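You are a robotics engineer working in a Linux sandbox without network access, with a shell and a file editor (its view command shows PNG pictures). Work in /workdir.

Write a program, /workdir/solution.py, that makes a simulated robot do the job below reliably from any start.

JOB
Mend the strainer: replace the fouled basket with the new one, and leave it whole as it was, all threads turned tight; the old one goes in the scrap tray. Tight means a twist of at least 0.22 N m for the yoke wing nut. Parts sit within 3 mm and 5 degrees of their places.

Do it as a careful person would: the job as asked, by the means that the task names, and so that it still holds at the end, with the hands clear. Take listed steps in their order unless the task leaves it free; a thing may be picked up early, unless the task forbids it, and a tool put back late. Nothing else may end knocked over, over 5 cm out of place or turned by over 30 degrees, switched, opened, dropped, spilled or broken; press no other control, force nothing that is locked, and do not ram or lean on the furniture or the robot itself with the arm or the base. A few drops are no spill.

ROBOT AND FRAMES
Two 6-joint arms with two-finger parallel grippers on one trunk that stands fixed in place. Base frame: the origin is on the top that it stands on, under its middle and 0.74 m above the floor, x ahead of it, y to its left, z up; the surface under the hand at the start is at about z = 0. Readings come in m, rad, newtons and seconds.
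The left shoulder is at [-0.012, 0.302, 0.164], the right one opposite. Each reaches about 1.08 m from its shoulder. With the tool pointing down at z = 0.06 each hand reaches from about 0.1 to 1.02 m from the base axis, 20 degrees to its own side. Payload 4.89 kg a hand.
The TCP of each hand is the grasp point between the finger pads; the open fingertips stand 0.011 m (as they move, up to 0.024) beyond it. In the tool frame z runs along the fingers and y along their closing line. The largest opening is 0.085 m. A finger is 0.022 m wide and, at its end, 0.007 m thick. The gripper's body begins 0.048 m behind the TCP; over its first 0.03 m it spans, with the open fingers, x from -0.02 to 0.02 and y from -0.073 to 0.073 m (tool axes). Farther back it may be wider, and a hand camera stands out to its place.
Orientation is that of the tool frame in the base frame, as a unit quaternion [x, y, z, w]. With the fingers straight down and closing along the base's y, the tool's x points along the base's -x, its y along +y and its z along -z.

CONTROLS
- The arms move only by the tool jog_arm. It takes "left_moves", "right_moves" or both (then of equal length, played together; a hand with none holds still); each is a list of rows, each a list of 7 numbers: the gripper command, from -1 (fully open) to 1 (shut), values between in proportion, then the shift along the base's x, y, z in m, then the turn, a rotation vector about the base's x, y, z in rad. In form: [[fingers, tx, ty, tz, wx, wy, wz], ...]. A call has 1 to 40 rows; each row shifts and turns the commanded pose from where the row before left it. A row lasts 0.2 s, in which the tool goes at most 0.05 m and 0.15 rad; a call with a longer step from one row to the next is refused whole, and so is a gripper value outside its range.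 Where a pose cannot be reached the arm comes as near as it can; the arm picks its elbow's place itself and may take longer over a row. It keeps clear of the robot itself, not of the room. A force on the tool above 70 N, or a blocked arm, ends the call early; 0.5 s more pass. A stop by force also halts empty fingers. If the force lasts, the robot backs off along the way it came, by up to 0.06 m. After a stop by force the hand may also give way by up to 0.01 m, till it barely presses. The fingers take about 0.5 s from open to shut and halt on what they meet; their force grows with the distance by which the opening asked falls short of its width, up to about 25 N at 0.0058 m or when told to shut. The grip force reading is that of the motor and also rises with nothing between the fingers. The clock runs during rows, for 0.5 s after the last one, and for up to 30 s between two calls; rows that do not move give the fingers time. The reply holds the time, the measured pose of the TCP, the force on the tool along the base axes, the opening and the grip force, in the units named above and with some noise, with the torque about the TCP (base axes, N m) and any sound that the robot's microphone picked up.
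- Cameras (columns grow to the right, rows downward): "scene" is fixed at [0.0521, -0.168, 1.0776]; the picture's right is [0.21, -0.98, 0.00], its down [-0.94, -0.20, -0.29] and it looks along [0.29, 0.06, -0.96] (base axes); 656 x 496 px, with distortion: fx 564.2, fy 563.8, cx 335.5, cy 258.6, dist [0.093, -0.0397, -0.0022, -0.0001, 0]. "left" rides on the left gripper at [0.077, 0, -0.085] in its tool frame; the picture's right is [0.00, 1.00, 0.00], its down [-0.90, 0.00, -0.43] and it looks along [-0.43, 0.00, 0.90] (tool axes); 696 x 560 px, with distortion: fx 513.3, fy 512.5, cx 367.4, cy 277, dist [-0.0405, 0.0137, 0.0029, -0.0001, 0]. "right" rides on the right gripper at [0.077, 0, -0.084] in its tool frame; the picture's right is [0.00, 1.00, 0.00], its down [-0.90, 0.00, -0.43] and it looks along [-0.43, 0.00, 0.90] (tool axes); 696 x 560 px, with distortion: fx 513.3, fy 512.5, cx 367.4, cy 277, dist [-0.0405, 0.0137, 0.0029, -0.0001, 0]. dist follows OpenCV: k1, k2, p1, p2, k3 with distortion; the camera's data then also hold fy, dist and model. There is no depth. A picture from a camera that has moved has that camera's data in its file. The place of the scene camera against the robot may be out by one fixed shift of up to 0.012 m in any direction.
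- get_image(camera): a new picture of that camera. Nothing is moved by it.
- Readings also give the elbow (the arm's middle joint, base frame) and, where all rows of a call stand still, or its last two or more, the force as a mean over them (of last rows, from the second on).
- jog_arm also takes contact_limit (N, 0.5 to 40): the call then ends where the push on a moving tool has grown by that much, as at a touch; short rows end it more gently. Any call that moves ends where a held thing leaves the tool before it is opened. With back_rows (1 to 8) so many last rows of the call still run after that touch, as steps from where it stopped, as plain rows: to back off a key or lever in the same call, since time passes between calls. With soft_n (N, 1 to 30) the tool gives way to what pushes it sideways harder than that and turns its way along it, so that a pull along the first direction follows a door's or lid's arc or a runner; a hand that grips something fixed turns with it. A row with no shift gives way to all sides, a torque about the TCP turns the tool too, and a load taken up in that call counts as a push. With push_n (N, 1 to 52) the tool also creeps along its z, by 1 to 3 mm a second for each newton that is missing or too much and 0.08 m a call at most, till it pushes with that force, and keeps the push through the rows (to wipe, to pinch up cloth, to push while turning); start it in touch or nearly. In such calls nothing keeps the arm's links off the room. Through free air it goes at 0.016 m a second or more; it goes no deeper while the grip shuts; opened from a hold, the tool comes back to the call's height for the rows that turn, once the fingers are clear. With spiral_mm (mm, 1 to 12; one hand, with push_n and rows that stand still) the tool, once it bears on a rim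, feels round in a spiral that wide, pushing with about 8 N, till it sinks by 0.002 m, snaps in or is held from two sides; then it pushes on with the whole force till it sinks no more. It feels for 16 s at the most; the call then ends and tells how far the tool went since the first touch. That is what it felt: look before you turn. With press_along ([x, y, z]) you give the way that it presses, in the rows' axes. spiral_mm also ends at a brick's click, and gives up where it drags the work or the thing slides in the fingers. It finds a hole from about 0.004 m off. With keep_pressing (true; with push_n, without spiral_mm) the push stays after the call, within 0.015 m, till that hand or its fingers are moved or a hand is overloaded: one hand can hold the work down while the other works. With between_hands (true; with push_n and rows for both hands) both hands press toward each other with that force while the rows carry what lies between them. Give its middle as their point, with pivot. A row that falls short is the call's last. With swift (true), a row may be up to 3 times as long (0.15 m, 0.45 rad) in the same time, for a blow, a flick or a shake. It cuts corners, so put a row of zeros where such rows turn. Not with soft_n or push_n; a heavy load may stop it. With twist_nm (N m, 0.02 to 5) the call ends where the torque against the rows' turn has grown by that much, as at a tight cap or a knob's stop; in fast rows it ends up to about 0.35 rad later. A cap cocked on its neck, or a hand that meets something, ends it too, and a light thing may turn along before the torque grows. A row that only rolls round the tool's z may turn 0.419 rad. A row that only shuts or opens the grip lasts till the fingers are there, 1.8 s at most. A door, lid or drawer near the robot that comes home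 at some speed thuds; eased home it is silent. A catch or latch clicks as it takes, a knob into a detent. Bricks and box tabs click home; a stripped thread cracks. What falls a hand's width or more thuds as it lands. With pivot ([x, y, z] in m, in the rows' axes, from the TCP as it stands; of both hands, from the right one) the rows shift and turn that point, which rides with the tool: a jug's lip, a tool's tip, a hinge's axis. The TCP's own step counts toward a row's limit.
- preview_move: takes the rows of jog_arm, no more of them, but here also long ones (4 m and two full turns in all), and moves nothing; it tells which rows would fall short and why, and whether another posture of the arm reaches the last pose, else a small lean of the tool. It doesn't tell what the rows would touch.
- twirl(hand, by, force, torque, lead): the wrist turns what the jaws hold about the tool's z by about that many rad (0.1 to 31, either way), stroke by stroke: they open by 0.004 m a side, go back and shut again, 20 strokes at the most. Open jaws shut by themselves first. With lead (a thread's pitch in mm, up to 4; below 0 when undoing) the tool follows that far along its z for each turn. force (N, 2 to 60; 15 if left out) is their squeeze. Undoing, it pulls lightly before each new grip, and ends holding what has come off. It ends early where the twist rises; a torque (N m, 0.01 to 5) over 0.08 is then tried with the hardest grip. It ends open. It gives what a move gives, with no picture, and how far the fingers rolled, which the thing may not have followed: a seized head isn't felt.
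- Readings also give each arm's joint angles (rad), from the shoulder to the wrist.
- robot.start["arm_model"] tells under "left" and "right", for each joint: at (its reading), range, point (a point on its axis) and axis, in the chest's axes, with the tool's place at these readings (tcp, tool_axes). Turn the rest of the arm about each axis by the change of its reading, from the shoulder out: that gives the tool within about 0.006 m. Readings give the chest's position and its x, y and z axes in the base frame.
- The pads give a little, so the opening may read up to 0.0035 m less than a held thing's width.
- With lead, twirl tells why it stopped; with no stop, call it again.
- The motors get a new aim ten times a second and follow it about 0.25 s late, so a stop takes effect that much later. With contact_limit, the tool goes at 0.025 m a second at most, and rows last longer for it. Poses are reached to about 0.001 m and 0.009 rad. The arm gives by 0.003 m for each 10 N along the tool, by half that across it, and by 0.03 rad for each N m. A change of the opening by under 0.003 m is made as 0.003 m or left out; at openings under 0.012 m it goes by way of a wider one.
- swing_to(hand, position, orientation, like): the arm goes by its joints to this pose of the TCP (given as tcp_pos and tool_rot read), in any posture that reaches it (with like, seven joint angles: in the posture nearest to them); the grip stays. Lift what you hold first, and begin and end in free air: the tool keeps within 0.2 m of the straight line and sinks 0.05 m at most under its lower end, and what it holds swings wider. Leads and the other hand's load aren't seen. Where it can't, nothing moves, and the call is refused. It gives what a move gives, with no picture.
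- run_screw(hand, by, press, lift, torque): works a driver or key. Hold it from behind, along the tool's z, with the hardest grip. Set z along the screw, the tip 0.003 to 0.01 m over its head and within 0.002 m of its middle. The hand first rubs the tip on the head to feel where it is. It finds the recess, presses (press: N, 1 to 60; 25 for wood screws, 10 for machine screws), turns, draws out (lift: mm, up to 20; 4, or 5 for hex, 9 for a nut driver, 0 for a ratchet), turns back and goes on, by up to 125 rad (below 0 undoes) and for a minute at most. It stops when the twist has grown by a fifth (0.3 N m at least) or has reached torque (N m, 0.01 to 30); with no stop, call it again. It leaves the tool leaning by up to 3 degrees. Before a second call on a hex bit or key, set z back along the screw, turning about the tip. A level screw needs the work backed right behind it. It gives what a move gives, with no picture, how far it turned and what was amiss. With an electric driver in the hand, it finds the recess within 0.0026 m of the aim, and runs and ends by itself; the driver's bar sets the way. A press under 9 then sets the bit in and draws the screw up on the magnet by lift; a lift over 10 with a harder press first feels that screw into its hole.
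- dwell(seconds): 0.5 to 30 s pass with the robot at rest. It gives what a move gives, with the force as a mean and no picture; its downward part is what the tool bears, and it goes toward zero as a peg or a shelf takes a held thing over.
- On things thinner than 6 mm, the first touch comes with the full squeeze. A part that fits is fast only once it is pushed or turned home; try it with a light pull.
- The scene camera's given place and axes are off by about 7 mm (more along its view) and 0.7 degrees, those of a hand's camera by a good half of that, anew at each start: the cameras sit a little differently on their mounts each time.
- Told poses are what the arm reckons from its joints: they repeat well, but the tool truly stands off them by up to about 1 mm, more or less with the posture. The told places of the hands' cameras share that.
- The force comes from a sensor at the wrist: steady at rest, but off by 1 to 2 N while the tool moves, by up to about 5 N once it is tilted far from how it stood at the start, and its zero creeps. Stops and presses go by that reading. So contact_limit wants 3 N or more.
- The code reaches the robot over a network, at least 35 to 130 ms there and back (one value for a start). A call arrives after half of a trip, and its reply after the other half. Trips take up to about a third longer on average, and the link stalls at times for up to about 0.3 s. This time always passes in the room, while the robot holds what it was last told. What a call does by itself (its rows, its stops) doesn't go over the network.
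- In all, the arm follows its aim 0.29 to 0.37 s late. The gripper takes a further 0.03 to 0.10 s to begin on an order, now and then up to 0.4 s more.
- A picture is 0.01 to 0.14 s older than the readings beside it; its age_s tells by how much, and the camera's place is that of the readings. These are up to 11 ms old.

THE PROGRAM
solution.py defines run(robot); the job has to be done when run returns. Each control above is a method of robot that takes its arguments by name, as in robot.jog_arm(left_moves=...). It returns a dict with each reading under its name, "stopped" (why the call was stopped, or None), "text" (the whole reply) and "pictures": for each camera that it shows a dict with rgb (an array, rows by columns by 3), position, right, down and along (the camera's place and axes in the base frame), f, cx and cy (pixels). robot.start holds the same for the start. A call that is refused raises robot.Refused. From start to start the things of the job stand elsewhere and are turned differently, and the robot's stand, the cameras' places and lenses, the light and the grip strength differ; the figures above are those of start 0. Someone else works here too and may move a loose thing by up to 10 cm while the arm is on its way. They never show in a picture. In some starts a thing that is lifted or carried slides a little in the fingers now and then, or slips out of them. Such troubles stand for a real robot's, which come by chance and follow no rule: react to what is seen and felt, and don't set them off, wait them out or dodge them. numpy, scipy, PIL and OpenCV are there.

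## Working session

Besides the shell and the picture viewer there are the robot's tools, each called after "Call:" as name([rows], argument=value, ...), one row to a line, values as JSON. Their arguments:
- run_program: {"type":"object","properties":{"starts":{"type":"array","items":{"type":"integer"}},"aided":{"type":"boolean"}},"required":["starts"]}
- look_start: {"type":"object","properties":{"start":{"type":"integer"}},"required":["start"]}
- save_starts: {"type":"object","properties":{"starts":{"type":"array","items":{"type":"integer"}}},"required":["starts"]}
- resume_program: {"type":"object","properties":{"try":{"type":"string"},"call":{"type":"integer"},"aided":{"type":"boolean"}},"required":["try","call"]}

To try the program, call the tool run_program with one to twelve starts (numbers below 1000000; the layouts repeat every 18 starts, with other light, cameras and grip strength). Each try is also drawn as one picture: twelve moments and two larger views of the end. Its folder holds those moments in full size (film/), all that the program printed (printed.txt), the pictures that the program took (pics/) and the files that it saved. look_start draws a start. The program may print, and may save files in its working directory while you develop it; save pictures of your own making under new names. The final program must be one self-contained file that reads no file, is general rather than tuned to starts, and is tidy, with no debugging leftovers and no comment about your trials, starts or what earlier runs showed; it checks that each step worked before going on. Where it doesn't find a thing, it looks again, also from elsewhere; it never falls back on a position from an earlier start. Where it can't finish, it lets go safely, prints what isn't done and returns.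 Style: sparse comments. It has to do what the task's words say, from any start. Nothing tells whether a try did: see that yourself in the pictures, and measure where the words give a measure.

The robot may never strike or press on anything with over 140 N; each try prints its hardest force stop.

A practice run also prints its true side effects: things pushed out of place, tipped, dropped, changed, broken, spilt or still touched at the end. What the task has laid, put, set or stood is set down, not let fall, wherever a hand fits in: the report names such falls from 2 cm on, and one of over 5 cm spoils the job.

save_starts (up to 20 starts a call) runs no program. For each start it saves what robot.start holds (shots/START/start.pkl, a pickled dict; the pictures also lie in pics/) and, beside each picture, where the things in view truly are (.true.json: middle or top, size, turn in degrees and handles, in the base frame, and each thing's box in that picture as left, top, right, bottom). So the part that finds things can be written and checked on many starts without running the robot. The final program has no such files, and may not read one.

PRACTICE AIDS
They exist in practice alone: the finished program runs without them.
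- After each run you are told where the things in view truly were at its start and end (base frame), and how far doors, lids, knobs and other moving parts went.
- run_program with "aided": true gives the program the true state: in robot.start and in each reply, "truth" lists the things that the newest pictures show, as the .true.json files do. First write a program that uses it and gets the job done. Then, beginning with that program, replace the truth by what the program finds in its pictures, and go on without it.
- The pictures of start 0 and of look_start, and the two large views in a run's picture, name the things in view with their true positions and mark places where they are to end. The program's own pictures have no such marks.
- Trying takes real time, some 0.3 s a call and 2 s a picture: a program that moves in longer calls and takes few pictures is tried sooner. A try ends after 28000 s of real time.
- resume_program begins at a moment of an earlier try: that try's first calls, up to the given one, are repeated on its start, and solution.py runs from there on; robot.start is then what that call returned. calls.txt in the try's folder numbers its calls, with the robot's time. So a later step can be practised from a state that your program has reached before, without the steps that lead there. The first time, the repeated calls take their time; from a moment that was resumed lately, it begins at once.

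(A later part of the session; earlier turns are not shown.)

```bash
cd /workdir/runs; for s in 92 97 105; do echo "=== $s"; grep "inspect\|clutter" 025_start$s/log.txt | cut -c1-170 | head -16; done; sed -n 252,272p 025_start92/log.txt | cut -c1-260
```

```text
=== 92
[  40.6 c18]   clutter [(array([ 400., -540.,    0.]), array([730., -65., 280.]))]
[ 178.1 c69]   inspect [ 244.4 -198.4  200.3] y22.4 t122.0 s0.08/2021  | err [31.2 47.6 11.2] a-29 tilt0
[ 214.4 c77]   inspect [515.4  -3.3  -2. ] y-139.8 t0.0 s0.62/1140  | err [ 1.4 -0.3 -2.5] a0 tilt0
[ 396.9 c146]   inspect [ 357.7 -223.3  167.1] y0.0 t0.0 s0.00/0  | err [ 164.7 -166.3  162. ] a29 tilt90
[ 425.4 c152]   inspect [ 414.3 -267.6    1.1] y90.7 t8.4 s0.45/3272  | err [ 222.1 -210.6   -4.1] a-60 tilt90
[ 486.9 c165]   inspect [ 415.2 -268.1   -1.1] y89.7 t9.3 s0.39/3254  | err [ 223.1 -210.7   -6.2] a-61 tilt90
[ 549.6 c178]   inspect [ 348.4 -218.3  204.8] y-89.1 t0.0 s0.15/5561  | err [ 155.4 -161.3  199.7] a-60 tilt90
[ 580.5 c184]   inspect [195.7 -51.7   8.7] y-29.0 t90.0 s0.68/3083  | err [-0.2  0.1 -2.3] a-0 tilt90
[ 648.1 c201]   inspect [ 351.2 -231.1  200.1] y90.1 t9.3 s0.16/5383  | err [ 157.3 -173.8  194.9] a-61 tilt90
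[ 676.2 c207]   inspect [ 415.4 -255.8   -4. ] y90.8 t9.8 s0.36/3198  | err [ 223.4 -198.9   -9.2] a-60 tilt90
[ 700.5 c213]   inspect [195.9 -51.7   8.7] y-29.0 t90.0 s0.67/3096  | err [ 0.   0.2 -2.3] a-0 tilt90
[ 768.9 c230]   inspect [ 357.  -218.   169.6] y0.0 t0.0 s0.00/0  | err [ 164.  -161.   164.5] a29 tilt90
[ 798.0 c236]   inspect [ 413.1 -185.4    1.2] y-89.3 t11.4 s0.47/3283  | err [ 221.2 -128.3   -4. ] a-60 tilt90
[ 860.9 c249]   inspect [ 357.9 -223.9  167. ] y0.0 t0.0 s0.00/0  | err [ 164.9 -166.9  161.9] a29 tilt90
[ 890.8 c255]   inspect [195.7 -51.7   8.7] y-29.0 t90.0 s0.67/3070  | err [-0.1  0.2 -2.3] a-0 tilt90
[ 958.3 c272]   inspect [ 357.1 -238.3  169.6] y0.0 t0.0 s0.00/0  | err [ 164.1 -181.3  164.5] a29 tilt90
=== 97
[  68.3 c20]   clutter [(array([ 335., -430.,    0.]), array([705.,  -5., 280.]))]
[ 371.1 c134]   inspect [ 371.1 -214.     1.1] y-96.6 t8.7 s0.44/3260  | err [ 68.  251.9  -4. ] a85 tilt90
[ 434.7 c147]   inspect [ 369.8 -226.5    1.8] y-96.6 t6.8 s0.40/3026  | err [ 66.5 239.5  -3.3] a85 tilt90
[ 498.1 c160]   inspect [ 373.4 -195.     1.6] y-96.7 t7.4 s0.41/2997  | err [ 70.2 270.9  -3.5] a85 tilt90
[ 561.3 c173]   inspect [ 369.7 -226.6    0.9] y83.4 t8.4 s0.43/3258  | err [ 66.6 239.3  -4.3] a85 tilt90
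[ 622.9 c186]   inspect [ 371.2 -213.7    1.8] y83.4 t8.1 s0.44/3268  | err [ 68.  252.3  -3.4] a85 tilt90
[ 682.3 c199]   inspect [ 373.4 -195.1    1. ] y-96.6 t7.8 s0.44/3219  | err [ 70.2 270.8  -4.2] a85 tilt90
[ 745.0 c212]   inspect [ 372.2 -206.5    0.8] y-96.6 t8.6 s0.44/3257  | err [ 69.1 259.4  -4.3] a85 tilt90
[ 807.8 c225]   inspect [ 372.  -206.4    0.9] y-96.7 t8.7 s0.43/3260  | err [ 68.9 259.5  -4.3] a85 tilt90
[ 871.8 c238]   inspect [ 371.3 -213.8    1.5] y-96.7 t7.1 s0.39/3027  | err [ 68.  252.1  -3.6] a85 tilt90
=== 105
[  45.2 c18]   clutter [(array([ 295., -265.,    0.]), array([700., 145., 280.]))]
[ 462.7 c202]   inspect [168.6 -79.3 119.2] y0.0 t0.0 s0.00/0  | err [-155.4  545.7  119.2] a36 tilt0
[ 500.3 c210]   inspect [ 324.3 -624.     0. ] y-175.8 t0.6 s0.61/4235  | err [0.1 1.1 0. ] a40 tilt0
[ 577.2 c235]   inspect [170.3 -65.9 144.5] y-65.2 t125.0 s0.14/2695  | err [-134.6  441.3  107. ] a-15 tilt12
[ 615.1 c243]   inspect [ 292.3 -510.3    6.2] y-74.0 t12.7 s0.63/4302  | err [-0.4  0.2 -0.3] a-24 tilt12
[ 735.0 c291]   inspect [310.6 -19.5  -8. ] y92.9 t0.0 s0.39/3186  | err [ -5.4 460.5  -8.1] a-52 tilt0
[ 796.3 c304]   inspect [265.8 -34.8 157.9] y91.3 t84.7 s0.30/3709  | err [-44.3 445.4 152.5] a-54 tilt0
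[ 826.0 c310]   inspect [314.4 -38.5   4. ] y-87.2 t88.3 s0.40/3021  | err [ -7.5 441.2  -1.8] a-52 tilt0
[ 886.2 c323]   inspect [267.8 -33.1 147.1] y92.8 t85.5 s0.29/3892  | err [-42.3 447.2 141.5] a-52 tilt0
[ 919.1 c329]   inspect [301.6 -16.6   4.4] y92.9 t92.7 s0.38/3021  | err [ -8.5 463.7  -1.9] a-52 tilt0
[ 943.3 c335]   inspect [ 305.1 -126.9  115.9] y-87.2 t4.9 s0.26/3872  | err [-10.5 352.9 115.8] a-52 tilt0
[ 970.4 c341]   inspect [298.5 -37.1 142.3] y-87.2 t95.5 s0.25/3881  | err [-23.4 442.6 135.7] a-52 tilt0
[1015.0 c349]   inspect [367.5 138.9  33.4] y-172.4 t90.0 s0.28/2730  | err [ 50.8 624.8  27.4] a43 tilt0
[1035.4 c355]   inspect [312.8 -85.1  22.6] y-88.5 t88.8 s0.36/2953  | err [ -9.1 394.7  16.8] a-53 tilt0
[1078.5 c363]   inspect [295.   30.9  34.2] y93.0 t90.0 s0.40/3260  | err [-15.1 511.2  28.2] a-52 tilt0
[1137.0 c376]   inspect [301.9 -21.7   4.6] y92.8 t92.5 s0.38/3023  | err [ -8.2 458.6  -1.7] a-52 tilt0
[ 549.6 c178]   inspect [ 348.4 -218.3  204.8] y-89.1 t0.0 s0.15/5561  | err [ 155.4 -161.3  199.7] a-60 tilt90
   179 t571.6 n38 g-1.0 d[-164.4  145.3  -59.7] w[  0.   -0.  275.4]  -> p[193.8 -57.3 250.7] F[ 1.1  0.  -0.6] M-0.01 w85.1 j 0.86 -2.11  
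[ 571.6 c180] look 47
   181 t576.1 n18 g-1.0 d[-0.2  0.1 -0.4] w[  -0.    -0.  -120.5]  -> p[193.9 -57.5 250.3] F[ 1.   0.  -0.5] M0.00 w85.1 j 0.86 0.00  
[ 576.1 c182] look 48
   183 t580.5 n18 g-1.0 d[-0.3  0.1 -0.1] w[   0.     0.  -120.2]  -> p[193.3 -57.1 250.5] F[ 0.9  0.4 -0.2] M0.01 w85.1 j 0.86 2.09  
[ 580.5 c184] look 49
[ 580.5 c184]   inspect [195.7 -51.7   8.7] y-29.0 t90.0 s0.68/3083  | err [-0.2  0.1 -2.3] a-0 tilt90
[ 580.5 c184]   SETTLE yoke  [195.7 -51.7  11. ] y-29.0 t90.0 s0.00/0  | err [-0.2  0.1 -0. ] a-0 tilt90
   185 t591.0 n14 g-1.0 d[33.7 -0.1  0.8] w[15.5 25.5 68.1]  -> p[227.3 -57.  251.7] F[-0.1 -1.4 -1.1] M-0.07 w85.1 j 0.63 0.58  
[ 591.0 c186] look 50
[ 591.0 c186]   see yoke True [195.4 -51.9  11. ] y-29.1 t90.0 s0.87/476  | err [-0.5 -0.  -0. ] a-0 tilt90
[ 591.0 c186] >> seize yoke
[ 591.0 c187]   grasp (2, 0.006, -0.002, 0.012, 0.024) [192.4 -57.1  37.5] z [ -0.  -0. -10.] x [-8.7  4.9  0. ] least -0.5
   188 t594.8 n14 g0.4 d[ -33.8   -0.2 -178.9] w[ -6.4 -25.5 -28.2]  -> p[193.3 -56.7  72.8] F[ 1.   0.3 -0.4] M0.03 w23.9 j 0.87 1.37  
[ 594.8 c189] look 51
[ 594.8 c189]   see yoke True [138.5 -19.8  11. ] y-29.0 t90.0 s0.49/723  | err [-57.4  32.1  -0. ] a-0 tilt90
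[ 594.8 c189] !! seize the yoke has moved
[ 594.8 c189] >> recover
   190 t597.0 n1 g0.1 d[0. 0. 0.] w[0. 0. 0.]  -> p[193.3 -56.7  72.8] F[ 1.1  0.2 -0.3] M0.04 w39.1 j 0.87 1.37  
   191 t599.9 n11 g0.1 d[ 0.8  0.5 40.1] w[-0.2  0.1  0. ] [('contact_limit', 12)] -> p[194.6 -57.  111.7] F[ 1.2  0.2 -0.6] M0.01 w39.1 j 0.86 1.37  
```

```bash
cd /workdir; cat dev/vv.py dev/t8.py dev/fd.py dev/t22.py dev/sub.py
```

```text
import sys, pickle, json, glob, time
sys.path.insert(0,'/workdir/src')
from a_vision import *
from PIL import Image, ImageDraw
np.set_printoptions(precision=4,suppress=True,linewidth=200)
MP=np.r_[.003,.003,.006,[.006]*3]
def load(f,cam):
    d=pickle.load(open(f,'rb')); pic=d['pic']; w=d['width']; p=d['pos']; R=Rot.from_quat(d['quat']).as_matrix()
    v=View(pic,cam,Body(fingers(w),p,R)); v.truth=d.get('truth'); v.name=f; v.width=w; v.d=d
    return v
def draw(v,bodies,sc=1,crop=None,text=None):
    im=cv2.resize(v.rgb,None,fx=sc,fy=sc,interpolation=cv2.INTER_CUBIC); allp=[]
    for b in bodies:
        e=v.edges(b,[v.hand,*bodies]); _,px,n,l=(x[v.inside(e[1])] for x in e)
        if len(px)<1: continue
        o,s=v.match(px,n,1.0); allp.append(px)
        for p,q in zip(px,s):
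            x,y=np.round((p+0.5)*sc-0.5).astype(int); k=2 if sc>2 else 1
            im[y:y+k,x:x+k]=(0,255,0) if q>0.3 else (255,0,255)
    im=Image.fromarray(im)
    if crop is not None:
        if len(crop)==2:
            c=np.vstack(allp) if allp else v.size[None]/2; crop=(*((c.min(0)+c.max(0))/2),*crop)
        x,y,w,h=crop
        im=im.crop((int((x-w/2)*sc),int((y-h/2)*sc),int((x-w/2)*sc)+int(w*sc),int((y-h/2)*sc)+int(h*sc)))
    if text: ImageDraw.Draw(im).text((3,3),text,fill=(255,255,0))
    return im
def mont(ims,cols,out='/workdir/pics/a.png'):
    w=max(i.width for i in ims); h=max(i.height for i in ims)
    m=Image.new('RGB',(w*min(cols,len(ims)),h*((len(ims)+cols-1)//cols)))
    for k,i in enumerate(ims): m.paste(i,((k%cols)*w,(k//cols)*h))
    m.save(out)
def truths(vs):
    T={}
    for v in vs:
        for t in v.truth:
            if 'centre' in t: T[t['name']]=t
    return T
def loadr(f):
    cam=Camera(); v=load(f,cam); cam.error=v.d['error'].copy(); cam.table=v.d['table']; cam.bias=v.d.get('bias',np.zeros(3)); return v
from vv import *
import re
run=sys.argv[1]; ims=[]
log=open(f'/workdir/runs/{run}/log.txt').read().split('\n')
SH={'wing nut':NUT,'yoke':YOKE,'lid':LID,'fouled basket':FOULED,'new basket':BASKET}
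for n in sys.argv[2:]:
    v=loadr(f'/workdir/runs/{run}/v{int(n):03d}.pkl'); i=[k for k,l in enumerate(log) if l.endswith(f'look {n}')][0]; B=[]
    for l in log[i+1:i+4]:
        if 'look' in l: break
        m=re.search(r'(?:see (.*) (?:True|False)|(pot)) \[([^\]]*)\] y(\S+)',l)
        if m: B.append(Body(POT if m[2] else SH[m[1]],np.array(m[3].split(),float)/1000,turn(0,0,np.radians(float(m[4])))))
    ims.append(draw(v,B,1,text=n))
mont(ims,min(3,len(ims)) if len(ims)!=4 else 2)
from vv import *
import types
exec(''.join(open(f'/workdir/src/{n}.py').read() for n in ('b_arm','c_job')))
st=pickle.load(open('/workdir/shots/0/start.pkl','rb'))
np.set_printoptions(precision=1)
def case(f):
    D=pickle.load(open(f,'rb')); d=f.rsplit('/',1)[0]
    j=Job(types.SimpleNamespace(start=st)); dec=lambda o:o and Body(globals()[o[0]],o[1],o[2],FLAT)
    j.pot=dec(D['pot']); j.tray=dec(D['tray']); j.place_pot(j.pot); j.bare=D['bare']; j.clutter=[Body(Shape(hidden=[c]),np.zeros(3)) for c in D['clutter']]
    for p,(b,s) in zip(j.parts,D['parts']): p.body,p.seated=dec(b),s
    V=[loadr(f'{d}/v{i:03d}.pkl') for i in range(D['first'],D['n1']+4)]
    return j,j.parts[D['index']],V[:-3],V[-3:],D['truth'],f"{d[-2:]}.{D['index']}"
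FILES=[f for f in sorted(glob.glob('../runs/021_*/drop*.pk')) if not any(k in f for k in ('t61','t66','t57'))]
from fd import *
out={}
for f in [f for f in FILES if f[-4] in sys.argv[2]][int(sys.argv[1])::2]:
    j,part,O,V,t,name=case(f); t0=time.time(); c=np.array(t['centre'])
    spot=np.r_[c[:2]+0.005,0 if c[2]<0.1 else 0.17 if part.shape in (NUT,YOKE) else 0.125]
    b=j.inspect(part,[O[-1],*V],spot)
    if b is None: print(name,'none'); continue
    print(name,part.name[:6],f"t{t['tilt']} z{c[2]*1000:.0f} {time.time()-t0:.0f}s -> s{b.score:.2f}/{b.seen:.0f} tilt {np.degrees(b.tilt):.0f} yaw {np.degrees(wrap(b.yaw-np.radians(t['yaw']),PI)):.0f} bot {b.bottom*1000:.1f}",(b.middle-c)*1000,flush=True)
    pickle.dump((b.p,b.R),open(f'/tmp/fit{name}.pk','wb'))
def sub(f,a,b):
    f='/workdir/src/'+f+'.py'
    s=open(f).read(); assert s.count(a)==1,(s.count(a),a); open(f,'w').write(s.replace(a,b))
```

```bash
cd /workdir/runs; for s in 93 99 90 95; do echo "=== $s"; grep -n "PLAN\|DROP\|SETTLE\|!! \|preview\|== step\|  place\|  grasp" 025_start$s/log.txt | cut -c1-210 | awk '{k=$0; sub(/^[0-9]+:\[[^]]*\]/,"",k); if (k!=p) print; p=k}' | awk '/DROP/{f=1} f' | head -24; done
```

```text
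=== 93
137:[ 253.8 c105] DROP wing nut [162.3  17.4 235.9] from pot 0.15615783177840284
156:[ 297.0 c118]   SETTLE wing nut  [161.  -20.3   0. ] y25.0 t0.0 s0.00/0  | err [-0.  -0.3 -0.5] a1 tilt0
157:[ 297.0 c118] == step 4 remove yoke
159:[ 297.0 c119]   grasp (1, 0.006, 0.004, 0.022, 0.045) [ 148.3 -137.6  185.3] z [  0.   0. -10.] x [ -0.9 -10.    0. ] least -0.12
173:[ 316.3 c128] preview right hand would fall short: row 8, 9 (row 8: the arm would meet the other arm; short by 0.021 m and 0.07 rad; another posture of 
174:[ 316.3 c129] preview right hand would fall short: row 8, 9 (row 8: the arm would meet the other arm; short by 0.02 m and 0.052 rad; another posture of 
175:[ 316.3 c130] preview right hand would fall short: row 8, 9 (row 8: the arm would meet the other arm; short by 0.02 m and 0.035 rad; another posture of 
176:[ 316.3 c131] preview right hand would fall short: row 10, 11, 12, 13, 14, 15, 16 (row 10: the arm would meet the other arm; short by 0.021 m and 0.105 
177:[ 316.3 c132]   place [145.  45.   0.] y175.1 t0.0 s0.00/0 room 0.045984495 lean 0 least -0.13
192:[ 328.8 c141] == step 5 remove lid
194:[ 328.8 c142]   grasp (1, 0.03, 0.01, 0.048, 0.07) [ 148.8 -138.5  160.6] z [  0.   0. -10.] x [ -0.9 -10.    0. ] least -0.13
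208:[ 342.9 c151] preview right hand would fall short: row 8, 9 (row 8: the arm would meet the other arm; short by 0.021 m and 0.035 rad; another posture of
209:[ 342.9 c152] preview right hand would fall short: row 8, 9 (row 8: the arm would meet the other arm; short by 0.021 m and 0.0 rad; another posture of t
210:[ 342.9 c153]   place [325. 170.   0.] y85.2 t0.0 s0.00/0 room 0.054922495 lean 0 least -0.13
225:[ 354.7 c162] == step 6 scrap fouled basket
227:[ 354.7 c163]   grasp (1, 0.109, 0.01, 0.008, 0.03) [ 148.7 -138.3  147.5] z [  0.   0. -10.] x [ -0.9 -10.    0. ] least -0.13
241:[ 373.3 c172]   place [184.  181.6   4. ] y83.7 t0.0 s0.00/0 room 0.0 lean 0 least -0.13
257:[ 385.8 c181] == step 7 install new basket
262:[ 391.0 c184] preview right hand would fall short: row 10, 11 (row 10: the arm would meet the robot's body; short by 0.004 m and 0.0 rad; no clear postu
263:[ 391.0 c185] preview right hand would fall short: row 16, 17 (row 16: the arm would meet the robot's body; short by 0.005 m and 0.0 rad; no clear postu
264:[ 391.0 c186] preview right hand would fall short: row 14, 15, 16, 17, 18, 19 (row 14: the arm would meet the robot's body; short by 0.062 m and 0.0 rad
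265:[ 391.0 c187] preview right hand would fall short: row 15, 16, 17, 18, 19, 20 (row 15: the arm would meet the robot's body; short by 0.118 m and 0.0 rad
266:[ 391.0 c188] preview right hand would fall short: row 10, 11, 12, 13, 14, 15 (row 10: the arm would meet the robot's body; short by 0.08 m and 0.0 rad;
267:[ 391.0 c189]   grasp (None, 0.07, 0.008, 0.057, 0.08) [ 180.9 -355.5   76. ] z [-3.6 -7.9 -5. ] x [-2.1 -4.5  8.7] least -0.13
=== 99
194:[ 308.7 c138] DROP lid [ 386.  -287.6  251.3] from pot 0.1565626435832301
252:[ 536.2 c182]   SETTLE lid  [ 334.3 -486.6    0.5] y-15.9 t1.0 s0.00/0  | err [-1.   1.3  0.5] a-44 tilt0
253:[ 536.2 c182] == step 6 scrap fouled basket
255:[ 536.2 c183]   grasp (1, 0.109, 0.01, 0.008, 0.03) [ 364.9 -132.2  147.5] z [  0.   0. -10.] x [ 3.4 -9.4  0. ] least -1.31
270:[ 568.3 c193]   place [246.1 133.9   4. ] y-101.6 t0.0 s0.00/0 room 0.0 lean 0 least -1.31
286:[ 580.8 c202] == step 7 install new basket
291:[ 586.1 c205]   grasp (1, 0.109, 0.01, 0.008, 0.03) [ 284.3 -413.9  123.5] z [  0.   0. -10.] x [5.  8.6 0. ] least -1.32
305:[ 610.0 c215] DROP new basket [ 323.3 -228.   332.1] from pot 0.10518429230568253
307:[ 612.7 c216] !! fit dropped
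324:[ 660.8 c227]   SETTLE new basket  [ 306.  -255.1   28.3] y70.7 t88.7 s0.00/0  | err [ 1.2 -0.3  0.6] a-39 tilt90
329:[ 679.8 c230] preview right hand would fall short: row 8, 9, 10, 11, 12, 13, 14 (row 8: the arm can't take that pose from this posture; short by 0.025 m
330:[ 679.8 c231] preview right hand would fall short: row 8, 9, 10, 11, 12, 13 (row 8: the arm would meet the robot's body; short by 0.084 m and 0.0 rad; n
331:[ 679.8 c232] preview right hand would fall short: row 11, 12, 13, 14 (row 11: the arm would meet the robot's body; short by 0.013 m and 0.0 rad; anothe
332:[ 679.8 c233] preview right hand would fall short: row 10, 11, 12, 13, 14, 15 (row 10: the arm would meet the robot's body; short by 0.058 m and 0.0 rad
333:[ 679.8 c234] preview right hand would fall short: row 6, 7, 8, 9, 10, 11, 12, 13 (row 6: the arm would meet the robot's body; short by 0.006 m and 0.05
334:[ 679.8 c235] preview right hand would fall short: row 7, 8, 9, 10, 11, 12, 13, 14 (row 7: the arm would meet the robot's body; short by 0.023 m and 0.4
335:[ 679.8 c236] preview right hand would fall short: row 11 (row 11: the arm would meet the robot's body; short by 0.007 m and 0.0 rad; no clear posture r
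336:[ 679.8 c237]   grasp (None, 0.07, 0.008, 0.057, 0.08) [ 238.5 -274.2   41. ] z [ 1.3 -3.6 -9.2] x [-9.4 -3.4 -0. ] least -3.14
349:[ 717.5 c247] preview right hand would fall short: row 8, 9, 10, 11, 12, 13, 14, 15, 16, 17, 18 (row 8: the arm would meet the robot's body; short by 0.
350:[ 717.5 c248] preview right hand would fall short: row 10, 11, 12, 13, 14, 15, 16, 17, 18, 19 (row 10: the arm would meet the other arm; short by 0.056 
351:[ 717.5 c249] preview right hand would fall short: row 8, 9, 10, 11, 12, 13, 14, 15, 16, 17, 18, 19, 20, 21, 22, 23, 24, 25, 26 (row 8: the arm can't ta
352:[ 717.5 c250] preview right hand would fall short: row 9, 10, 11, 12, 13, 14, 15, 16, 17, 18, 19 (row 9: the arm would meet the other arm; short by 0.00
353:[ 717.5 c251] preview right hand would fall short: row 9, 10, 11, 12, 13, 14, 15, 16, 17, 18, 19, 20 (row 9: the arm would meet the other arm; short by 
354:[ 717.5 c252] preview right hand would fall short: row 7, 8, 9, 10, 11, 12, 13, 14, 15, 16, 17, 18, 19, 20, 21, 22, 23 (row 7: the arm can't take that p
=== 90
198:[ 299.9 c140] DROP lid [421.3  85.6  91.1] from pot 0.2871583466433985
200:[ 302.4 c141] !! set_down dropped
232:[ 406.2 c165]   SETTLE lid  [422.   86.4   0.1] y-71.0 t0.2 s0.00/0  | err [-1.1  0.4  0.1] a74 tilt0
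233:[ 406.2 c165] == step 6 scrap fouled basket
235:[ 406.2 c166]   grasp (1, 0.109, 0.01, 0.008, 0.03) [ 423.7 -201.2  147.5] z [  0.   0. -10.] x [  0.9 -10.    0. ] least -3.14
249:[ 433.7 c175]   place [221.6 171.4   4. ] y-113.5 t0.0 s0.00/0 room 0.0 lean 0 least -3.14
251:[ 436.2 c176] DROP fouled basket [323.2 -18.6 334.7] from pot 0.20921507434388148
269:[ 488.3 c188]   SETTLE fouled basket  [ 367.  -136.    44.7] y127.0 t100.5 s0.00/0  | err [ 0.3  1.1 -0.3] a-1 tilt103
280:[ 512.6 c194] !! choose_grasp the fouled basket is out of reach
281:[ 512.6 c194] !! seize the fouled basket is out of reach
298:[ 562.4 c205]   SETTLE fouled basket  [ 367.1 -136.    44.5] y-72.0 t100.3 s0.00/0  | err [ 0.7 -0.3 -0.4] a-20 tilt103
309:[ 588.7 c211] !! choose_grasp the fouled basket is out of reach
310:[ 588.7 c211] !! seize the fouled basket is out of reach
327:[ 639.1 c222]   SETTLE fouled basket  [ 367.  -136.    44.1] y-72.0 t100.1 s0.00/0  | err [ 0.6 -0.4 -0.5] a-20 tilt103
338:[ 663.0 c228] !! choose_grasp the fouled basket is out of reach
339:[ 663.0 c228] !! seize the fouled basket is out of reach
356:[ 712.6 c239]   SETTLE fouled basket  [ 367.3 -136.2   44.4] y-72.1 t100.3 s0.00/0  | err [ 0.8 -0.4 -0.4] a-20 tilt103
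367:[ 737.6 c245] !! choose_grasp the fouled basket is out of reach
368:[ 737.6 c245] !! seize the fouled basket is out of reach
385:[ 787.3 c256]   SETTLE fouled basket  [ 367.  -136.    44.9] y127.1 t100.6 s0.00/0  | err [ 0.3  1.2 -0.2] a-1 tilt103
396:[ 809.6 c262] !! choose_grasp the fouled basket is out of reach
397:[ 809.6 c262] !! seize the fouled basket is out of reach
414:[ 859.2 c273]   SETTLE fouled basket  [ 367.1 -136.    44.5] y126.7 t100.4 s0.00/0  | err [ 0.4  1.2 -0.3] a-1 tilt103
425:[ 883.1 c279] !! choose_grasp the fouled basket is out of reach
=== 95
194:[ 291.1 c138] DROP lid [ 414.4 -380.3  251.2] from pot 0.3096831565274857
232:[ 446.9 c166]   SETTLE lid  [ 408.1 -408.    42.5] y-91.6 t127.4 s0.00/0  | err [-0.8  0.  -0.6] a45 tilt128
237:[ 457.5 c169] preview right hand would fall short: row 8, 9, 10, 11, 12, 13 (row 8: the arm would meet the robot's body; short by 0.01 m and 0.0 rad; no
238:[ 457.5 c169] !! choose_grasp the lid is out of reach
239:[ 457.5 c169] !! seize the lid is out of reach
273:[ 568.6 c194]   SETTLE lid  [ 408.  -408.1   42.5] y-89.9 t127.5 s0.00/0  | err [-0.9 -0.1 -0.7] a47 tilt128
278:[ 579.2 c197] preview right hand would fall short: row 8, 9, 10, 11, 12, 13 (row 8: the arm would meet the robot's body; short by 0.01 m and 0.0 rad; no
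279:[ 579.2 c197] !! choose_grasp the lid is out of reach
280:[ 579.2 c197] !! seize the lid is out of reach
314:[ 684.3 c222]   SETTLE lid  [ 408.1 -408.3   42.5] y-89.8 t127.6 s0.00/0  | err [-0.7 -0.3 -0.7] a47 tilt128
319:[ 694.9 c225] preview right hand would fall short: row 8, 9, 10, 11, 12, 13 (row 8: the arm would meet the robot's body; short by 0.009 m and 0.0 rad; n
320:[ 694.9 c225] !! choose_grasp the lid is out of reach
321:[ 694.9 c225] !! seize the lid is out of reach
355:[ 807.7 c250]   SETTLE lid  [ 408.1 -408.4   42.5] y-90.0 t127.4 s0.00/0  | err [-0.8 -0.3 -0.6] a47 tilt128
360:[ 818.9 c253] preview right hand would fall short: row 8, 9, 10, 11, 12, 13 (row 8: the arm would meet the robot's body; short by 0.01 m and 0.0 rad; no
361:[ 818.9 c253] !! choose_grasp the lid is out of reach
362:[ 818.9 c253] !! seize the lid is out of reach
396:[ 930.0 c278]   SETTLE lid  [ 407.9 -408.1   42.5] y-89.8 t127.4 s0.00/0  | err [-0.9 -0.1 -0.6] a47 tilt128
401:[ 939.7 c281] preview right hand would fall short: row 8, 9, 10, 11, 12, 13 (row 8: the arm would meet the robot's body; short by 0.009 m and 0.0 rad; n
402:[ 939.7 c281] !! choose_grasp the lid is out of reach
403:[ 939.7 c281] !! seize the lid is out of reach
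437:[1041.2 c306]   SETTLE lid  [ 407.9 -408.3   42.6] y-89.8 t127.4 s0.00/0  | err [-1.  -0.3 -0.6] a47 tilt128
442:[1051.6 c309] preview right hand would fall short: row 8, 9, 10, 11, 12, 13 (row 8: the arm would meet the robot's body; short by 0.009 m and 0.0 rad; n
443:[1051.6 c309] !! choose_grasp the lid is out of reach
```

```bash
cd /workdir/dev; OMP_NUM_THREADS=1 python3 t8.py 025_start92 50 51
```

```text
(no output)
```

View /workdir/pics/a.png

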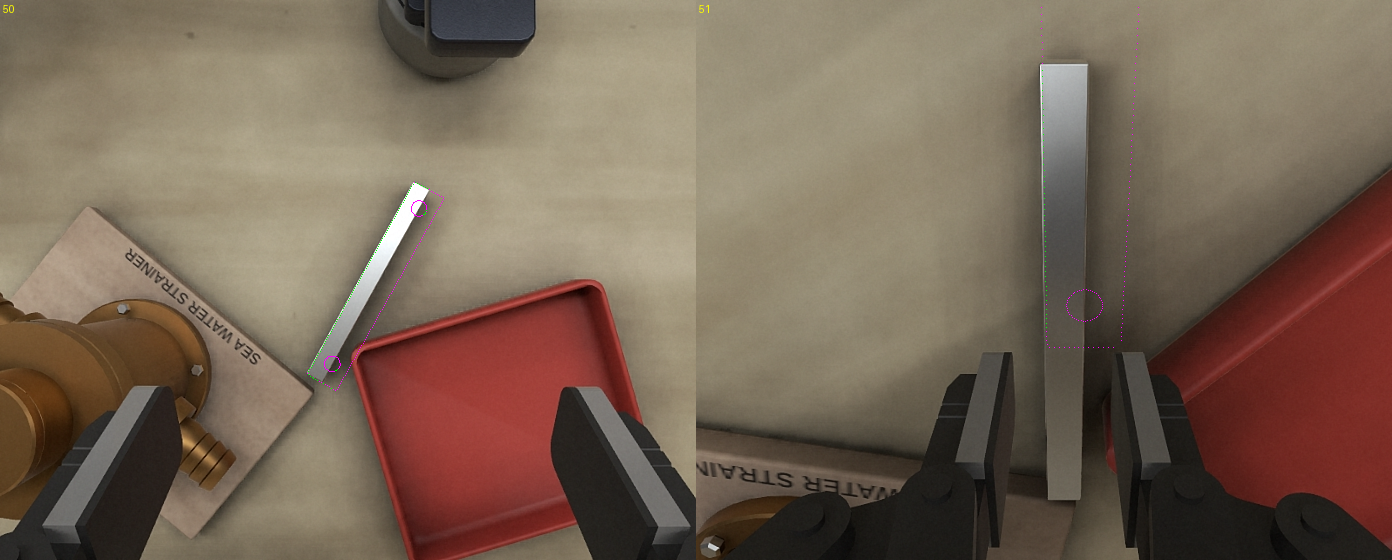

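```bash
cd /workdir/runs; sed -n 267,330p 025_start93/log.txt | grep -v preview | cut -c1-330 | head -44
```

```text
[ 391.0 c189]   grasp (None, 0.07, 0.008, 0.057, 0.08) [ 180.9 -355.5   76. ] z [-3.6 -7.9 -5. ] x [-2.1 -4.5  8.7] least -0.13
   190 t397.8 n22 g-0.9 d[-69.7 101.3 -95.6] w[-24.8  29.2  62.3]  -> p[ 237.9 -229.3  155.3] F[1.5 0.1 1.4] M-0.18 w80.0 j 0.67 -0.25  
[ 397.8 c191] look 37
[ 397.8 c191]   see new basket True [ 176.6 -363.4   -0. ] y44.5 t0.0 s0.52/1425  | err [ 0.6  1.6 -0.7] a2 tilt0
   192 t399.1 n2 g-0.9 d[-3.3  3.1  0.2] w[-0.  -0.   1.5]  -> p[ 234.6 -226.4  155.3] F[2.3 0.3 1. ] M-0.27 w80.0 j 0.69 -0.26  
   193 t407.8 n40 g-0.9 d[ -52.9 -124.7  -77.6] w[-0. -0.  0.] [('contact_limit', 5)] -> p[ 182.9 -350.3   79.5] F[2.1 1.  1.8] M-0.21 w80.0 j 0.49 -0.38  
   194 t408.7 n1 g-0.9 d[-1.3 -3.1 -1.9] w[-0. -0.  0.] [('contact_limit', 5)] -> p[ 181.8 -353.2   77.5] F[2.2 1.6 1.4] M-0.18 w80.0 j 0.49 -0.39  
[ 408.7 c195] look 38
[ 408.7 c195]   see new basket True [ 176.6 -364.    -0. ] y44.2 t0.0 s0.40/3033  | err [ 0.6  1.  -0.7] a1 tilt0
   196 t414.1 n2 g-0.9 d[ 0.1 -0.6  0. ] w[ 0.  -0.  -0.3]  -> p[ 181.7 -353.2   77.5] F[1.9 1.7 1.3] M-0.15 w80.0 j 0.49 -0.39  
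   197 t415.8 n1 g1.0 d[0. 0. 0.] w[0. 0. 0.]  -> p[ 181.5 -354.    77.7] F[2.2 1.1 1.8] M-0.24 w57.5 j 0.48 -0.39  
[ 415.8 c197] >> lift new basket
   198 t417.0 n3 g1.0 d[0. 0. 9.] w[0. 0. 0.] [('contact_limit', 9)] -> p[ 181.3 -354.1   86.4] F[2.1 0.8 0. ] M-0.23 w57.5 j 0.48 -0.39  
   199 t418.7 n5 g1.0 d[ 53.4 124.6  77.7] w[0. 0. 0.]  -> p[ 234.8 -229.2  164.4] F[1.4 0.3 0.3] M-0.16 w57.5 j 0.69 -0.26  
[ 418.7 c204]   place [ 270. -110.    0.] y74.4 t0.0 s0.00/0 room 0.044999998 lean 60 least -0.13
   205 t424.3 n19 g1.0 d[ 34.2 131.4 121.6] w[ 0.  -0.3 30.1]  -> p[269.5 -97.8 285.4] F[ 2.1  0.6 -0.3] M-0.26 w57.5 j 0.99 -0.39  
[ 424.3 c206] look 39
[ 424.3 c206] >> set_down
   207 t426.1 n5 g1.0 d[  -0.1   -0.1 -157.9] w[ 0.  -0.   0.1]  -> p[269.2 -98.1 128.1] F[2.1 1.  0. ] M-0.28 w57.5 j 0.99 -0.39  
[ 426.1 c208] look 40
   209 t427.8 n5 g1.0 d[ -0.1  -0.  -38.3] w[ 0.  -0.   0.1]  -> p[269.4 -98.1  89.2] F[ 2.   1.3 -0.2] M-0.27 w57.5 j 0.99 -0.39  
   210 t429.1 n3 g1.0 d[  0.    0.  -11.8] w[0. 0. 0.] [('contact_limit', 3.5)] -> p[269.6 -98.   78.2] F[1.9 1.2 0.6] M-0.25 w57.5 j 0.99 -0.39  
[ 429.1 c210] >> let_go
   211 t430.2 n1 g-0.9 d[0. 0. 0.] w[0. 0. 0.]  -> p[269.6 -98.   78.2] F[2.  1.1 0.7] M-0.23 w80.8 j 0.99 -0.39  
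   212 t431.9 n5 g-0.9 d[-16.2 134.4  77.6] w[0. 0. 0.]  -> p[252.9  36.4 155.5] F[2.5 0.5 0.1] M-0.33 w80.8 j 1.13 -0.30  
[ 431.9 c213] look 41
[ 431.9 c213]   see new basket True [ 271.4 -109.3    0. ] y74.5 t0.0 s0.52/1431  | err [ 0.4  1.7 -0.6] a0 tilt0
[ 431.9 c213] >> recover
   214 t432.9 n1 g-1.0 d[0. 0. 0.] w[0. 0. 0.]  -> p[252.9  36.4 155.4] F[2.4 0.7 0.2] M-0.27 w85.3 j 1.13 -0.30  
   215 t435.7 n11 g-1.0 d[-3.8 34.7 20. ] w[-0.  0. -0.] [('contact_limit', 12)] -> p[249.4  71.6 175.2] F[1.9 0.8 0.3] M-0.26 w85.3 j 1.15 -0.29  
[ 435.7 c215] >> find new basket
   216 t437.2 n23 g-1.0 d[ -25.5 -209.1  165.7] w[ 40.1 -15.5 -91.8]  -> p[249.9  71.2 346.9] F[2.  1.4 0.2] M-0.28 w85.3 j 1.15 -0.29  
[ 437.2 c216] !! find the arm fell short
[ 437.2 c216] >> recover
   217 t438.1 n1 g-1.0 d[0. 0. 0.] w[0. 0. 0.]  -> p[249.9  71.3 346.7] F[2.  1.  0.2] M-0.28 w85.3 j 1.15 -0.29  
[ 438.1 c217] >> find new basket
   218 t438.9 n20 g-1.0 d[ -26.6 -209.5   -5.9] w[ 39.7 -15.2 -91.9]  -> p[249.9  71.3 346.6] F[1.8 0.8 0.2] M-0.25 w85.3 j 1.15 -0.29  
[ 438.9 c218] !! find the arm fell short
[ 438.9 c218] >> recover
   219 t439.8 n1 g-1.0 d[0. 0. 0.] w[0. 0. 0.]  -> p[249.9  71.3 346.6] F[2.1 1.1 0.2] M-0.26 w85.3 j 1.15 -0.29  
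[ 439.8 c219] >> find new basket
   220 t440.7 n20 g-1.0 d[ -26.6 -209.6   -5.6] w[ 40.1 -15.5 -91.8]  -> p[249.9  71.3 346.6] F[2.1 1.1 0. ] M-0.28 w85.3 j 1.15 -0.29  
[ 440.7 c220] !! find the arm fell short
[ 440.7 c220] >> recover
```

```bash
cd /workdir/runs; sed -n 336,440p 025_start99/log.txt | grep -v preview | cut -c1-330 | head -44
```

```text
[ 679.8 c237]   grasp (None, 0.07, 0.008, 0.057, 0.08) [ 238.5 -274.2   41. ] z [ 1.3 -3.6 -9.2] x [-9.4 -3.4 -0. ] least -3.14
   238 t686.4 n18 g-0.9 d[ -82.5   21.7 -157.1] w[-19.  -28.4  23.9]  -> p[ 230.7 -252.5   94.5] F[-1.4 -0.2  0.2] M0.06 w80.3 j 0.59 0.27  
[ 686.4 c239] look 61
[ 686.4 c239]   see new basket True [ 305.9 -254.6   28.3] y70.6 t88.7 s0.40/2184  | err [1.1 0.3 0.6] a-39 tilt90
   240 t692.9 n2 g-0.9 d[-0.   0.5 -0.2] w[0.  0.  0.1]  -> p[ 230.9 -252.6   94.6] F[-1.6 -0.3  0.3] M0.09 w80.3 j 0.59 0.27  
   241 t696.7 n15 g-0.9 d[  7.5 -20.7 -53.4] w[0.  0.  0.1] [('contact_limit', 5)] -> p[ 238.8 -273.2   39.7] F[-1.5  0.4  0.5] M0.05 w80.3 j 0.50 0.17  
[ 696.7 c242] look 62
[ 696.7 c242]   see new basket True [ 305.4 -254.5   28.3] y70.6 t88.7 s0.29/3005  | err [0.5 0.4 0.6] a-39 tilt90
   243 t713.1 n2 g-0.9 d[-0.5  0.1 -0. ] w[-0. -0. -0.]  -> p[ 238.8 -273.    39.9] F[-1.7  0.5  0.5] M0.07 w80.3 j 0.51 0.17  
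   244 t715.1 n1 g1.0 d[0. 0. 0.] w[0. 0. 0.]  -> p[ 238.5 -272.9   40.1] F[-1.7  0.   0.3] M0.06 w57.7 j 0.51 0.17  
[ 715.1 c244] >> lift new basket
   245 t716.2 n2 g1.0 d[0.  0.  7.7] w[0. 0. 0.] [('contact_limit', 9)] -> p[ 238.3 -273.5   47.4] F[-1.4 -0.1 -0.7] M0.05 w57.7 j 0.51 0.17  
   246 t717.5 n3 g1.0 d[-7.6 21.1 54.1] w[0. 0. 0.]  -> p[ 230.4 -252.6  101.8] F[-1.3 -1.  -1.1] M0.07 w57.7 j 0.59 0.26  
[ 717.5 c253]   place [ 420. -585.    0.] y-98.5 t0.0 s0.00/0 room 0.125 lean 89 least -3.14
   254 t727.6 n40 g1.0 d[ 192.  -343.5  175.2] w[109.3  40.4 -81.7]  -> p[ 422.9 -596.1  277.3] F[-0.3  0.6  0. ] M0.03 w57.7 j -1.01 0.01  
[ 727.6 c255] look 63
[ 727.6 c255] >> set_down
   256 t729.5 n5 g1.0 d[  -0.1    0.  -158. ] w[ 0. -0. -0.]  -> p[ 422.7 -596.2  118.9] F[-0.7  0.6 -0.3] M-0.02 w57.7 j -1.01 0.01  
[ 729.5 c257] look 64
   258 t731.4 n5 g1.0 d[ -0.    0.1 -37.8] w[0. 0. 0.]  -> p[ 422.6 -596.1   81.2] F[-0.2  0.6 -0.3] M0.03 w57.7 j -1.01 0.01  
   259 t732.7 n3 g1.0 d[  0.   0. -12.] w[0. 0. 0.] [('contact_limit', 3.5)] -> p[ 422.6 -596.2   70.2] F[-0.6  0.8  2.5] M0.01 w57.7 j -1.01 0.01  
[ 732.7 c259] >> let_go
   260 t733.8 n1 g-0.9 d[0. 0. 0.] w[0. 0. 0.]  -> p[ 422.6 -596.1   69.1] F[-0.3  0.6  0.9] M0.04 w80.7 j -1.01 0.01  
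   261 t736.1 n40 g-0.9 d[  382.4 -1740.1    43.6] w[0. 0. 0.]  -> p[ 481.2 -865.9   75.8] F[-0.5  0.7  0.6] M-0.01 w80.7 j -1.13 0.01  
   262 t737.1 n40 g-0.9 d[  382.4 -1740.1    43.6] w[0. 0. 0.]  -> p[ 481.3 -865.9   75.9] F[-0.6  0.4  0.4] M-0.04 w80.7 j -1.13 0.01  
   263 t738.0 n9 g-0.9 d[  76.5 -348.     8.7] w[0. 0. 0.]  -> p[ 480.9 -866.5   75.8] F[-0.6  0.7  0.1] M-0.02 w80.7 j -1.13 0.01  
[ 738.0 c263] !! let_go the arm fell short
[ 738.0 c263] !! set_down the arm fell short
[ 738.0 c263] >> recover
   264 t738.9 n1 g-1.0 d[0. 0. 0.] w[0. 0. 0.]  -> p[ 480.9 -866.5   75.7] F[-0.6  0.7  0.2] M-0.01 w85.1 j -1.13 0.01  
   265 t739.9 n10 g-1.0 d[  8.5 -39.1   1. ] w[0. 0. 0.] [('contact_limit', 12)] -> p[ 480.8 -867.3   75.9] F[-0.2  0.3  0.3] M0.04 w85.1 j -1.13 0.01  
[ 739.9 c265] >> find new basket
   266 t741.0 n40 g-1.0 d[-147.4  725.9  260.6] w[-49.  -32.6  71. ]  -> p[ 479.7 -865.9  119.8] F[-0.4  0.5  0.1] M-0.01 w85.1 j -1.13 0.01  
   267 t742.4 n3 g-1.0 d[-3.8 47.5  3.6] w[-0.6 -0.9  7.2]  -> p[ 475.9 -818.1  123.5] F[-0.4 -0.1  0.5] M-0.03 w85.1 j -1.07 -0.01  
[ 742.4 c267] !! find the arm fell short
[ 742.4 c267] >> recover
   268 t743.4 n1 g-1.0 d[0. 0. 0.] w[0. 0. 0.]  -> p[ 475.9 -818.4  123. ] F[-0.2  0.3  0.2] M0.01 w85.1 j -1.07 -0.01  
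   269 t746.1 n11 g-1.0 d[ 13.  -38.1   1.4] w[-0.   0.1 -0.1] [('contact_limit', 12)] -> p[ 486.3 -849.4  123.9] F[-0.5  0.9  0.5] M0.00 w85.1 j -1.08 -0.01  
[ 746.1 c269] >> find new basket
   270 t747.0 n40 g-1.0 d[-150.6  724.   216.1] w[-45.6 -36.8  71.6]  -> p[ 485.1 -848.   144.4] F[-0.5  0.6  0.8] M-0.02 w85.1 j -1.08 -0.01  
[ 747.0 c270] !! find the arm fell short
[ 747.0 c270] >> recover
   271 t747.9 n1 g-1.0 d[0. 0. 0.] w[0. 0. 0.]  -> p[ 485.  -847.9  144.3] F[-0.4  0.9  0.4] M0.01 w85.1 j -1.08 -0.01  
   272 t748.8 n10 g-1.0 d[ 13.  -37.7   1.9] w[0.1 0.  0.1] [('contact_limit', 12)] -> p[ 485.1 -847.9  144.3] F[-0.2  0.9  0.6] M0.04 w85.1 j -1.08 -0.01  
```

```bash
cd /workdir/runs; sed -n 262,281p 025_start90/log.txt | cut -c1-200 | grep "look\|see\|SETT"; grep -n "DROP\|SETTLE\|hunt\|inspect\|!! " 025_start101/log.txt | cut -c1-230 | head -24;  grep -n "DROP\|SETTLE\|  see \|!! \|look \|grasp" 025_start98/log.txt | awk '/DROP/{f=1} f' | cut -c1-200 | head -34
```

```text
[ 479.4 c184] look 42
[ 483.8 c186] look 43
[ 488.3 c188] look 44
[ 488.3 c188]   SETTLE fouled basket  [ 367.  -136.    44.7] y127.0 t100.5 s0.00/0  | err [ 0.3  1.1 -0.3] a-1 tilt103
[ 505.1 c190] look 45
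[ 509.6 c192] look 46
[ 509.6 c192]   see fouled basket True [ 367.4 -136.3   44.7] y126.7 t100.5 s0.37/750  | err [ 0.6  1.2 -0.3] a-1 tilt103
[ 512.6 c194] look 47
[ 512.6 c194]   see fouled basket True [ 366.8 -136.3   44.7] y126.7 t100.5 s0.37/752  | err [ 0.   1.1 -0.3] a-1 tilt103
194:[ 289.7 c138] DROP lid [ 270.  -242.6  251.3] from pot 0.10147140336846407
204:[ 296.2 c144]   hunt [('[ 203.4 -165.   130.4]', 0, 0.44), ('[ 203.4 -162.4  127.8]', 20, 0.38), ('[ 203.5 -164.9  132.7]', 0, 0.39)]
211:[ 331.0 c150]   inspect [ 203.4 -165.   110.4] y0.0 t0.0 s0.00/0  | err [-224.6  433.   110.4] a-34 tilt0
218:[ 356.1 c156]   inspect [ 214.5 -171.3  119.3] y60.2 t0.0 s0.17/5185  | err [-213.5  426.7  119.3] a26 tilt0
221:[ 372.4 c158]   hunt [('[ 203.7 -165.3  130.7]', 0, 0.52), ('[ 203.6 -165.2  131.8]', 0, 0.52), ('[ 205.1 -163.1  128.2]', 20, 0.39)]
224:[ 399.7 c160]   hunt [('[ 222.4 -154.1  184.4]', 0, 0.39), ('[ 210.7 -161.5  136.6]', 20, 0.39), ('[ 217.  -156.6  143.7]', 0, 0.34)]
227:[ 428.3 c162]   hunt [('[ 201.1 -129.    50.9]', 40, 0.24), ('[ 201.9 -129.8   32.6]', 125, 0.22), ('[ 200.9 -128.2   43.8]', 125, 0.2)]
234:[ 448.6 c168]   inspect [ 201.  -163.6    6.2] y-70.6 t0.0 s0.00/0  | err [-227.   434.4    6.2] a75 tilt0
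237:[ 457.9 c170]   hunt [('[ 225.3 -207.3  188.1]', 0, 0.38), ('[ 202.2 -163.9  131.2]', 0, 0.34), ('[ 216.4 -207.8  158.8]', 125, 0.32)]
244:[ 495.8 c176]   inspect [ 207.9 -189.1  135.6] y99.1 t19.7 s0.14/5389  | err [-214.   411.7  134.4] a65 tilt0
251:[ 524.6 c182]   inspect [ 214.7 -178.6  158.7] y-52.5 t180.0 s0.18/2556  | err [-213.3  419.4  118.7] a-86 tilt0
254:[ 539.0 c184]   hunt [('[ 235.3 -257.4  201.1]', 20, 0.26), ('[ 231.4 -233.5  142.5]', 180, 0.28), ('[ 227.7 -234.9  153.6]', 20, 0.24)]
261:[ 568.9 c190]   inspect [ 235.3 -257.4  171.9] y0.0 t0.0 s0.00/0  | err [-192.7  340.6  171.9] a-34 tilt0
268:[ 596.0 c196]   inspect [ 215.1 -194.4  125.4] y37.6 t34.9 s0.11/4297  | err [-204.8  395.4  121.8] a4 tilt0
271:[ 607.2 c198]   hunt [('[ 204.  -153.   187.1]', 0, 0.38), ('[ 204.8 -160.7  155.1]', 20, 0.35), ('[ 203.9 -157.4  145.9]', 0, 0.36)]
274:[ 633.6 c200]   hunt [('[ 199.5 -159.2  150.2]', 125, 0.58), ('[197.5 -70.8 204. ]', 125, 0.29), ('[206.4 -80.  154.9]', 125, 0.25)]
281:[ 659.5 c206]   inspect [197.5 -70.8 172.3] y0.0 t0.0 s0.00/0  | err [-230.5  527.2  172.3] a-34 tilt0
288:[ 685.3 c212]   inspect [206.4 -80.  123.2] y0.0 t0.0 s0.00/0  | err [-221.6  518.   123.2] a-34 tilt0
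289:[ 685.3 c212] !! find the lid is not to be found
298:[ 697.2 c217]   hunt [('[ 203.2 -165.1  131.3]', 0, 0.47), ('[ 203.2 -165.1  131. ]', 0, 0.47), ('[ 205.  -163.   128.6]', 20, 0.39)]
305:[ 735.9 c223]   inspect [ 203.2 -165.1  111.3] y0.0 t0.0 s0.00/0  | err [-224.8  432.9  111.3] a-34 tilt0
312:[ 760.3 c229]   inspect [ 203.5 -155.3  115.4] y59.0 t0.0 s0.16/4746  | err [-224.5  442.7  115.4] a25 tilt0
315:[ 776.2 c231]   hunt [('[ 203.5 -165.1  131.1]', 0, 0.48), ('[ 203.5 -165.1  130.7]', 0, 0.49), ('[ 205.2 -163.   128.5]', 20, 0.39)]
318:[ 804.5 c233]   hunt [('[ 222.8 -153.5  184.7]', 0, 0.4), ('[ 212.  -158.4  148.6]', 20, 0.38), ('[ 217.2 -156.1  144.1]', 0, 0.33)]
163:[ 273.6 c119] DROP yoke [238.7 152.6 243.1] from pot 0.32133755693852506
170:[ 283.6 c124] look 21
173:[ 284.8 c126] look 22
176:[ 320.6 c128] look 23
178:[ 325.0 c130] look 24
180:[ 329.4 c132] look 25
182:[ 329.4 c132]   SETTLE yoke  [211.   73.3   0. ] y-29.4 t0.0 s0.00/0  | err [ 1.  -0.7 -0.1] a-0 tilt0
185:[ 329.4 c133]   grasp (1, 0.03, 0.01, 0.048, 0.07) [ 144.3 -154.7  160.6] z [  0.   0. -10.] x [ -0.6 -10.    0. ] least -0.0
187:[ 342.9 c135] look 26
189:[ 342.9 c135]   see lid True [ 144.9 -154.1  119. ] y86.6 t0.0 s0.57/2012  | err [-0.1 -0.1 -0. ] a-0 tilt0
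192:[ 347.5 c138] look 27
194:[ 347.5 c138]   see lid True [ 145.  -154.1  119. ] y86.6 t0.0 s0.45/2127  | err [ 0.  -0.1 -0. ] a-0 tilt0
201:[ 357.0 c144] look 28
205:[ 359.0 c146] look 29
212:[ 364.7 c151] look 30
213:[ 364.7 c151]   see lid True [274.8 269.8   0. ] y56.4 t0.0 s0.61/2221  | err [ 0.8 -0.2  0. ] a-1 tilt0
216:[ 364.7 c152]   grasp (1, 0.109, 0.01, 0.008, 0.03) [ 144.4 -154.6  147.5] z [  0.   0. -10.] x [ -0.6 -10.    0. ] least -0.0
218:[ 369.4 c154] look 31
220:[ 369.4 c154]   see fouled basket True [ 146.3 -153.7   24. ] y87.8 t0.0 s0.43/1574  | err [ 0.3 -1.7 -0.7] a-0 tilt0
223:[ 374.6 c157] look 32
225:[ 374.6 c157]   see fouled basket True [ 146.3 -153.3   24. ] y88.2 t0.0 s0.37/1548  | err [ 0.3 -1.3 -0.7] a0 tilt0
232:[ 387.0 c163] look 33
237:[ 390.4 c165] look 34
244:[ 396.1 c170] look 35
245:[ 396.1 c170]   see fouled basket True [330.5 100.7   4. ] y58.9 t0.0 s0.27/1953  | err [-0.5 -1.3 -0.6] a-0 tilt0
248:[ 400.8 c172] look 36
249:[ 400.8 c172]   see new basket True [ 325.3 -237.4    0. ] y59.0 t0.0 s0.63/950  | err [ 0.3 -1.4 -0.7] a-1 tilt0
251:[ 400.8 c173]   grasp (1, 0.109, 0.01, 0.008, 0.03) [ 325.3 -237.4  123.5] z [  0.   0. -10.] x [-5.2 -8.6  0. ] least -0.0
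253:[ 404.8 c175] look 37
254:[ 404.8 c175]   see new basket True [ 324.8 -238.    -0. ] y57.6 t0.0 s0.41/1972  | err [-0.2 -2.  -0.7] a-2 tilt0
257:[ 410.2 c178] look 38
258:[ 410.2 c178]   see new basket True [ 324.5 -237.8   -0. ] y58.8 t0.0 s0.37/2114  | err [-0.5 -1.8 -0.7] a-1 tilt0
265:[ 419.9 c184] look 39
273:[ 431.1 c189] look 40
```

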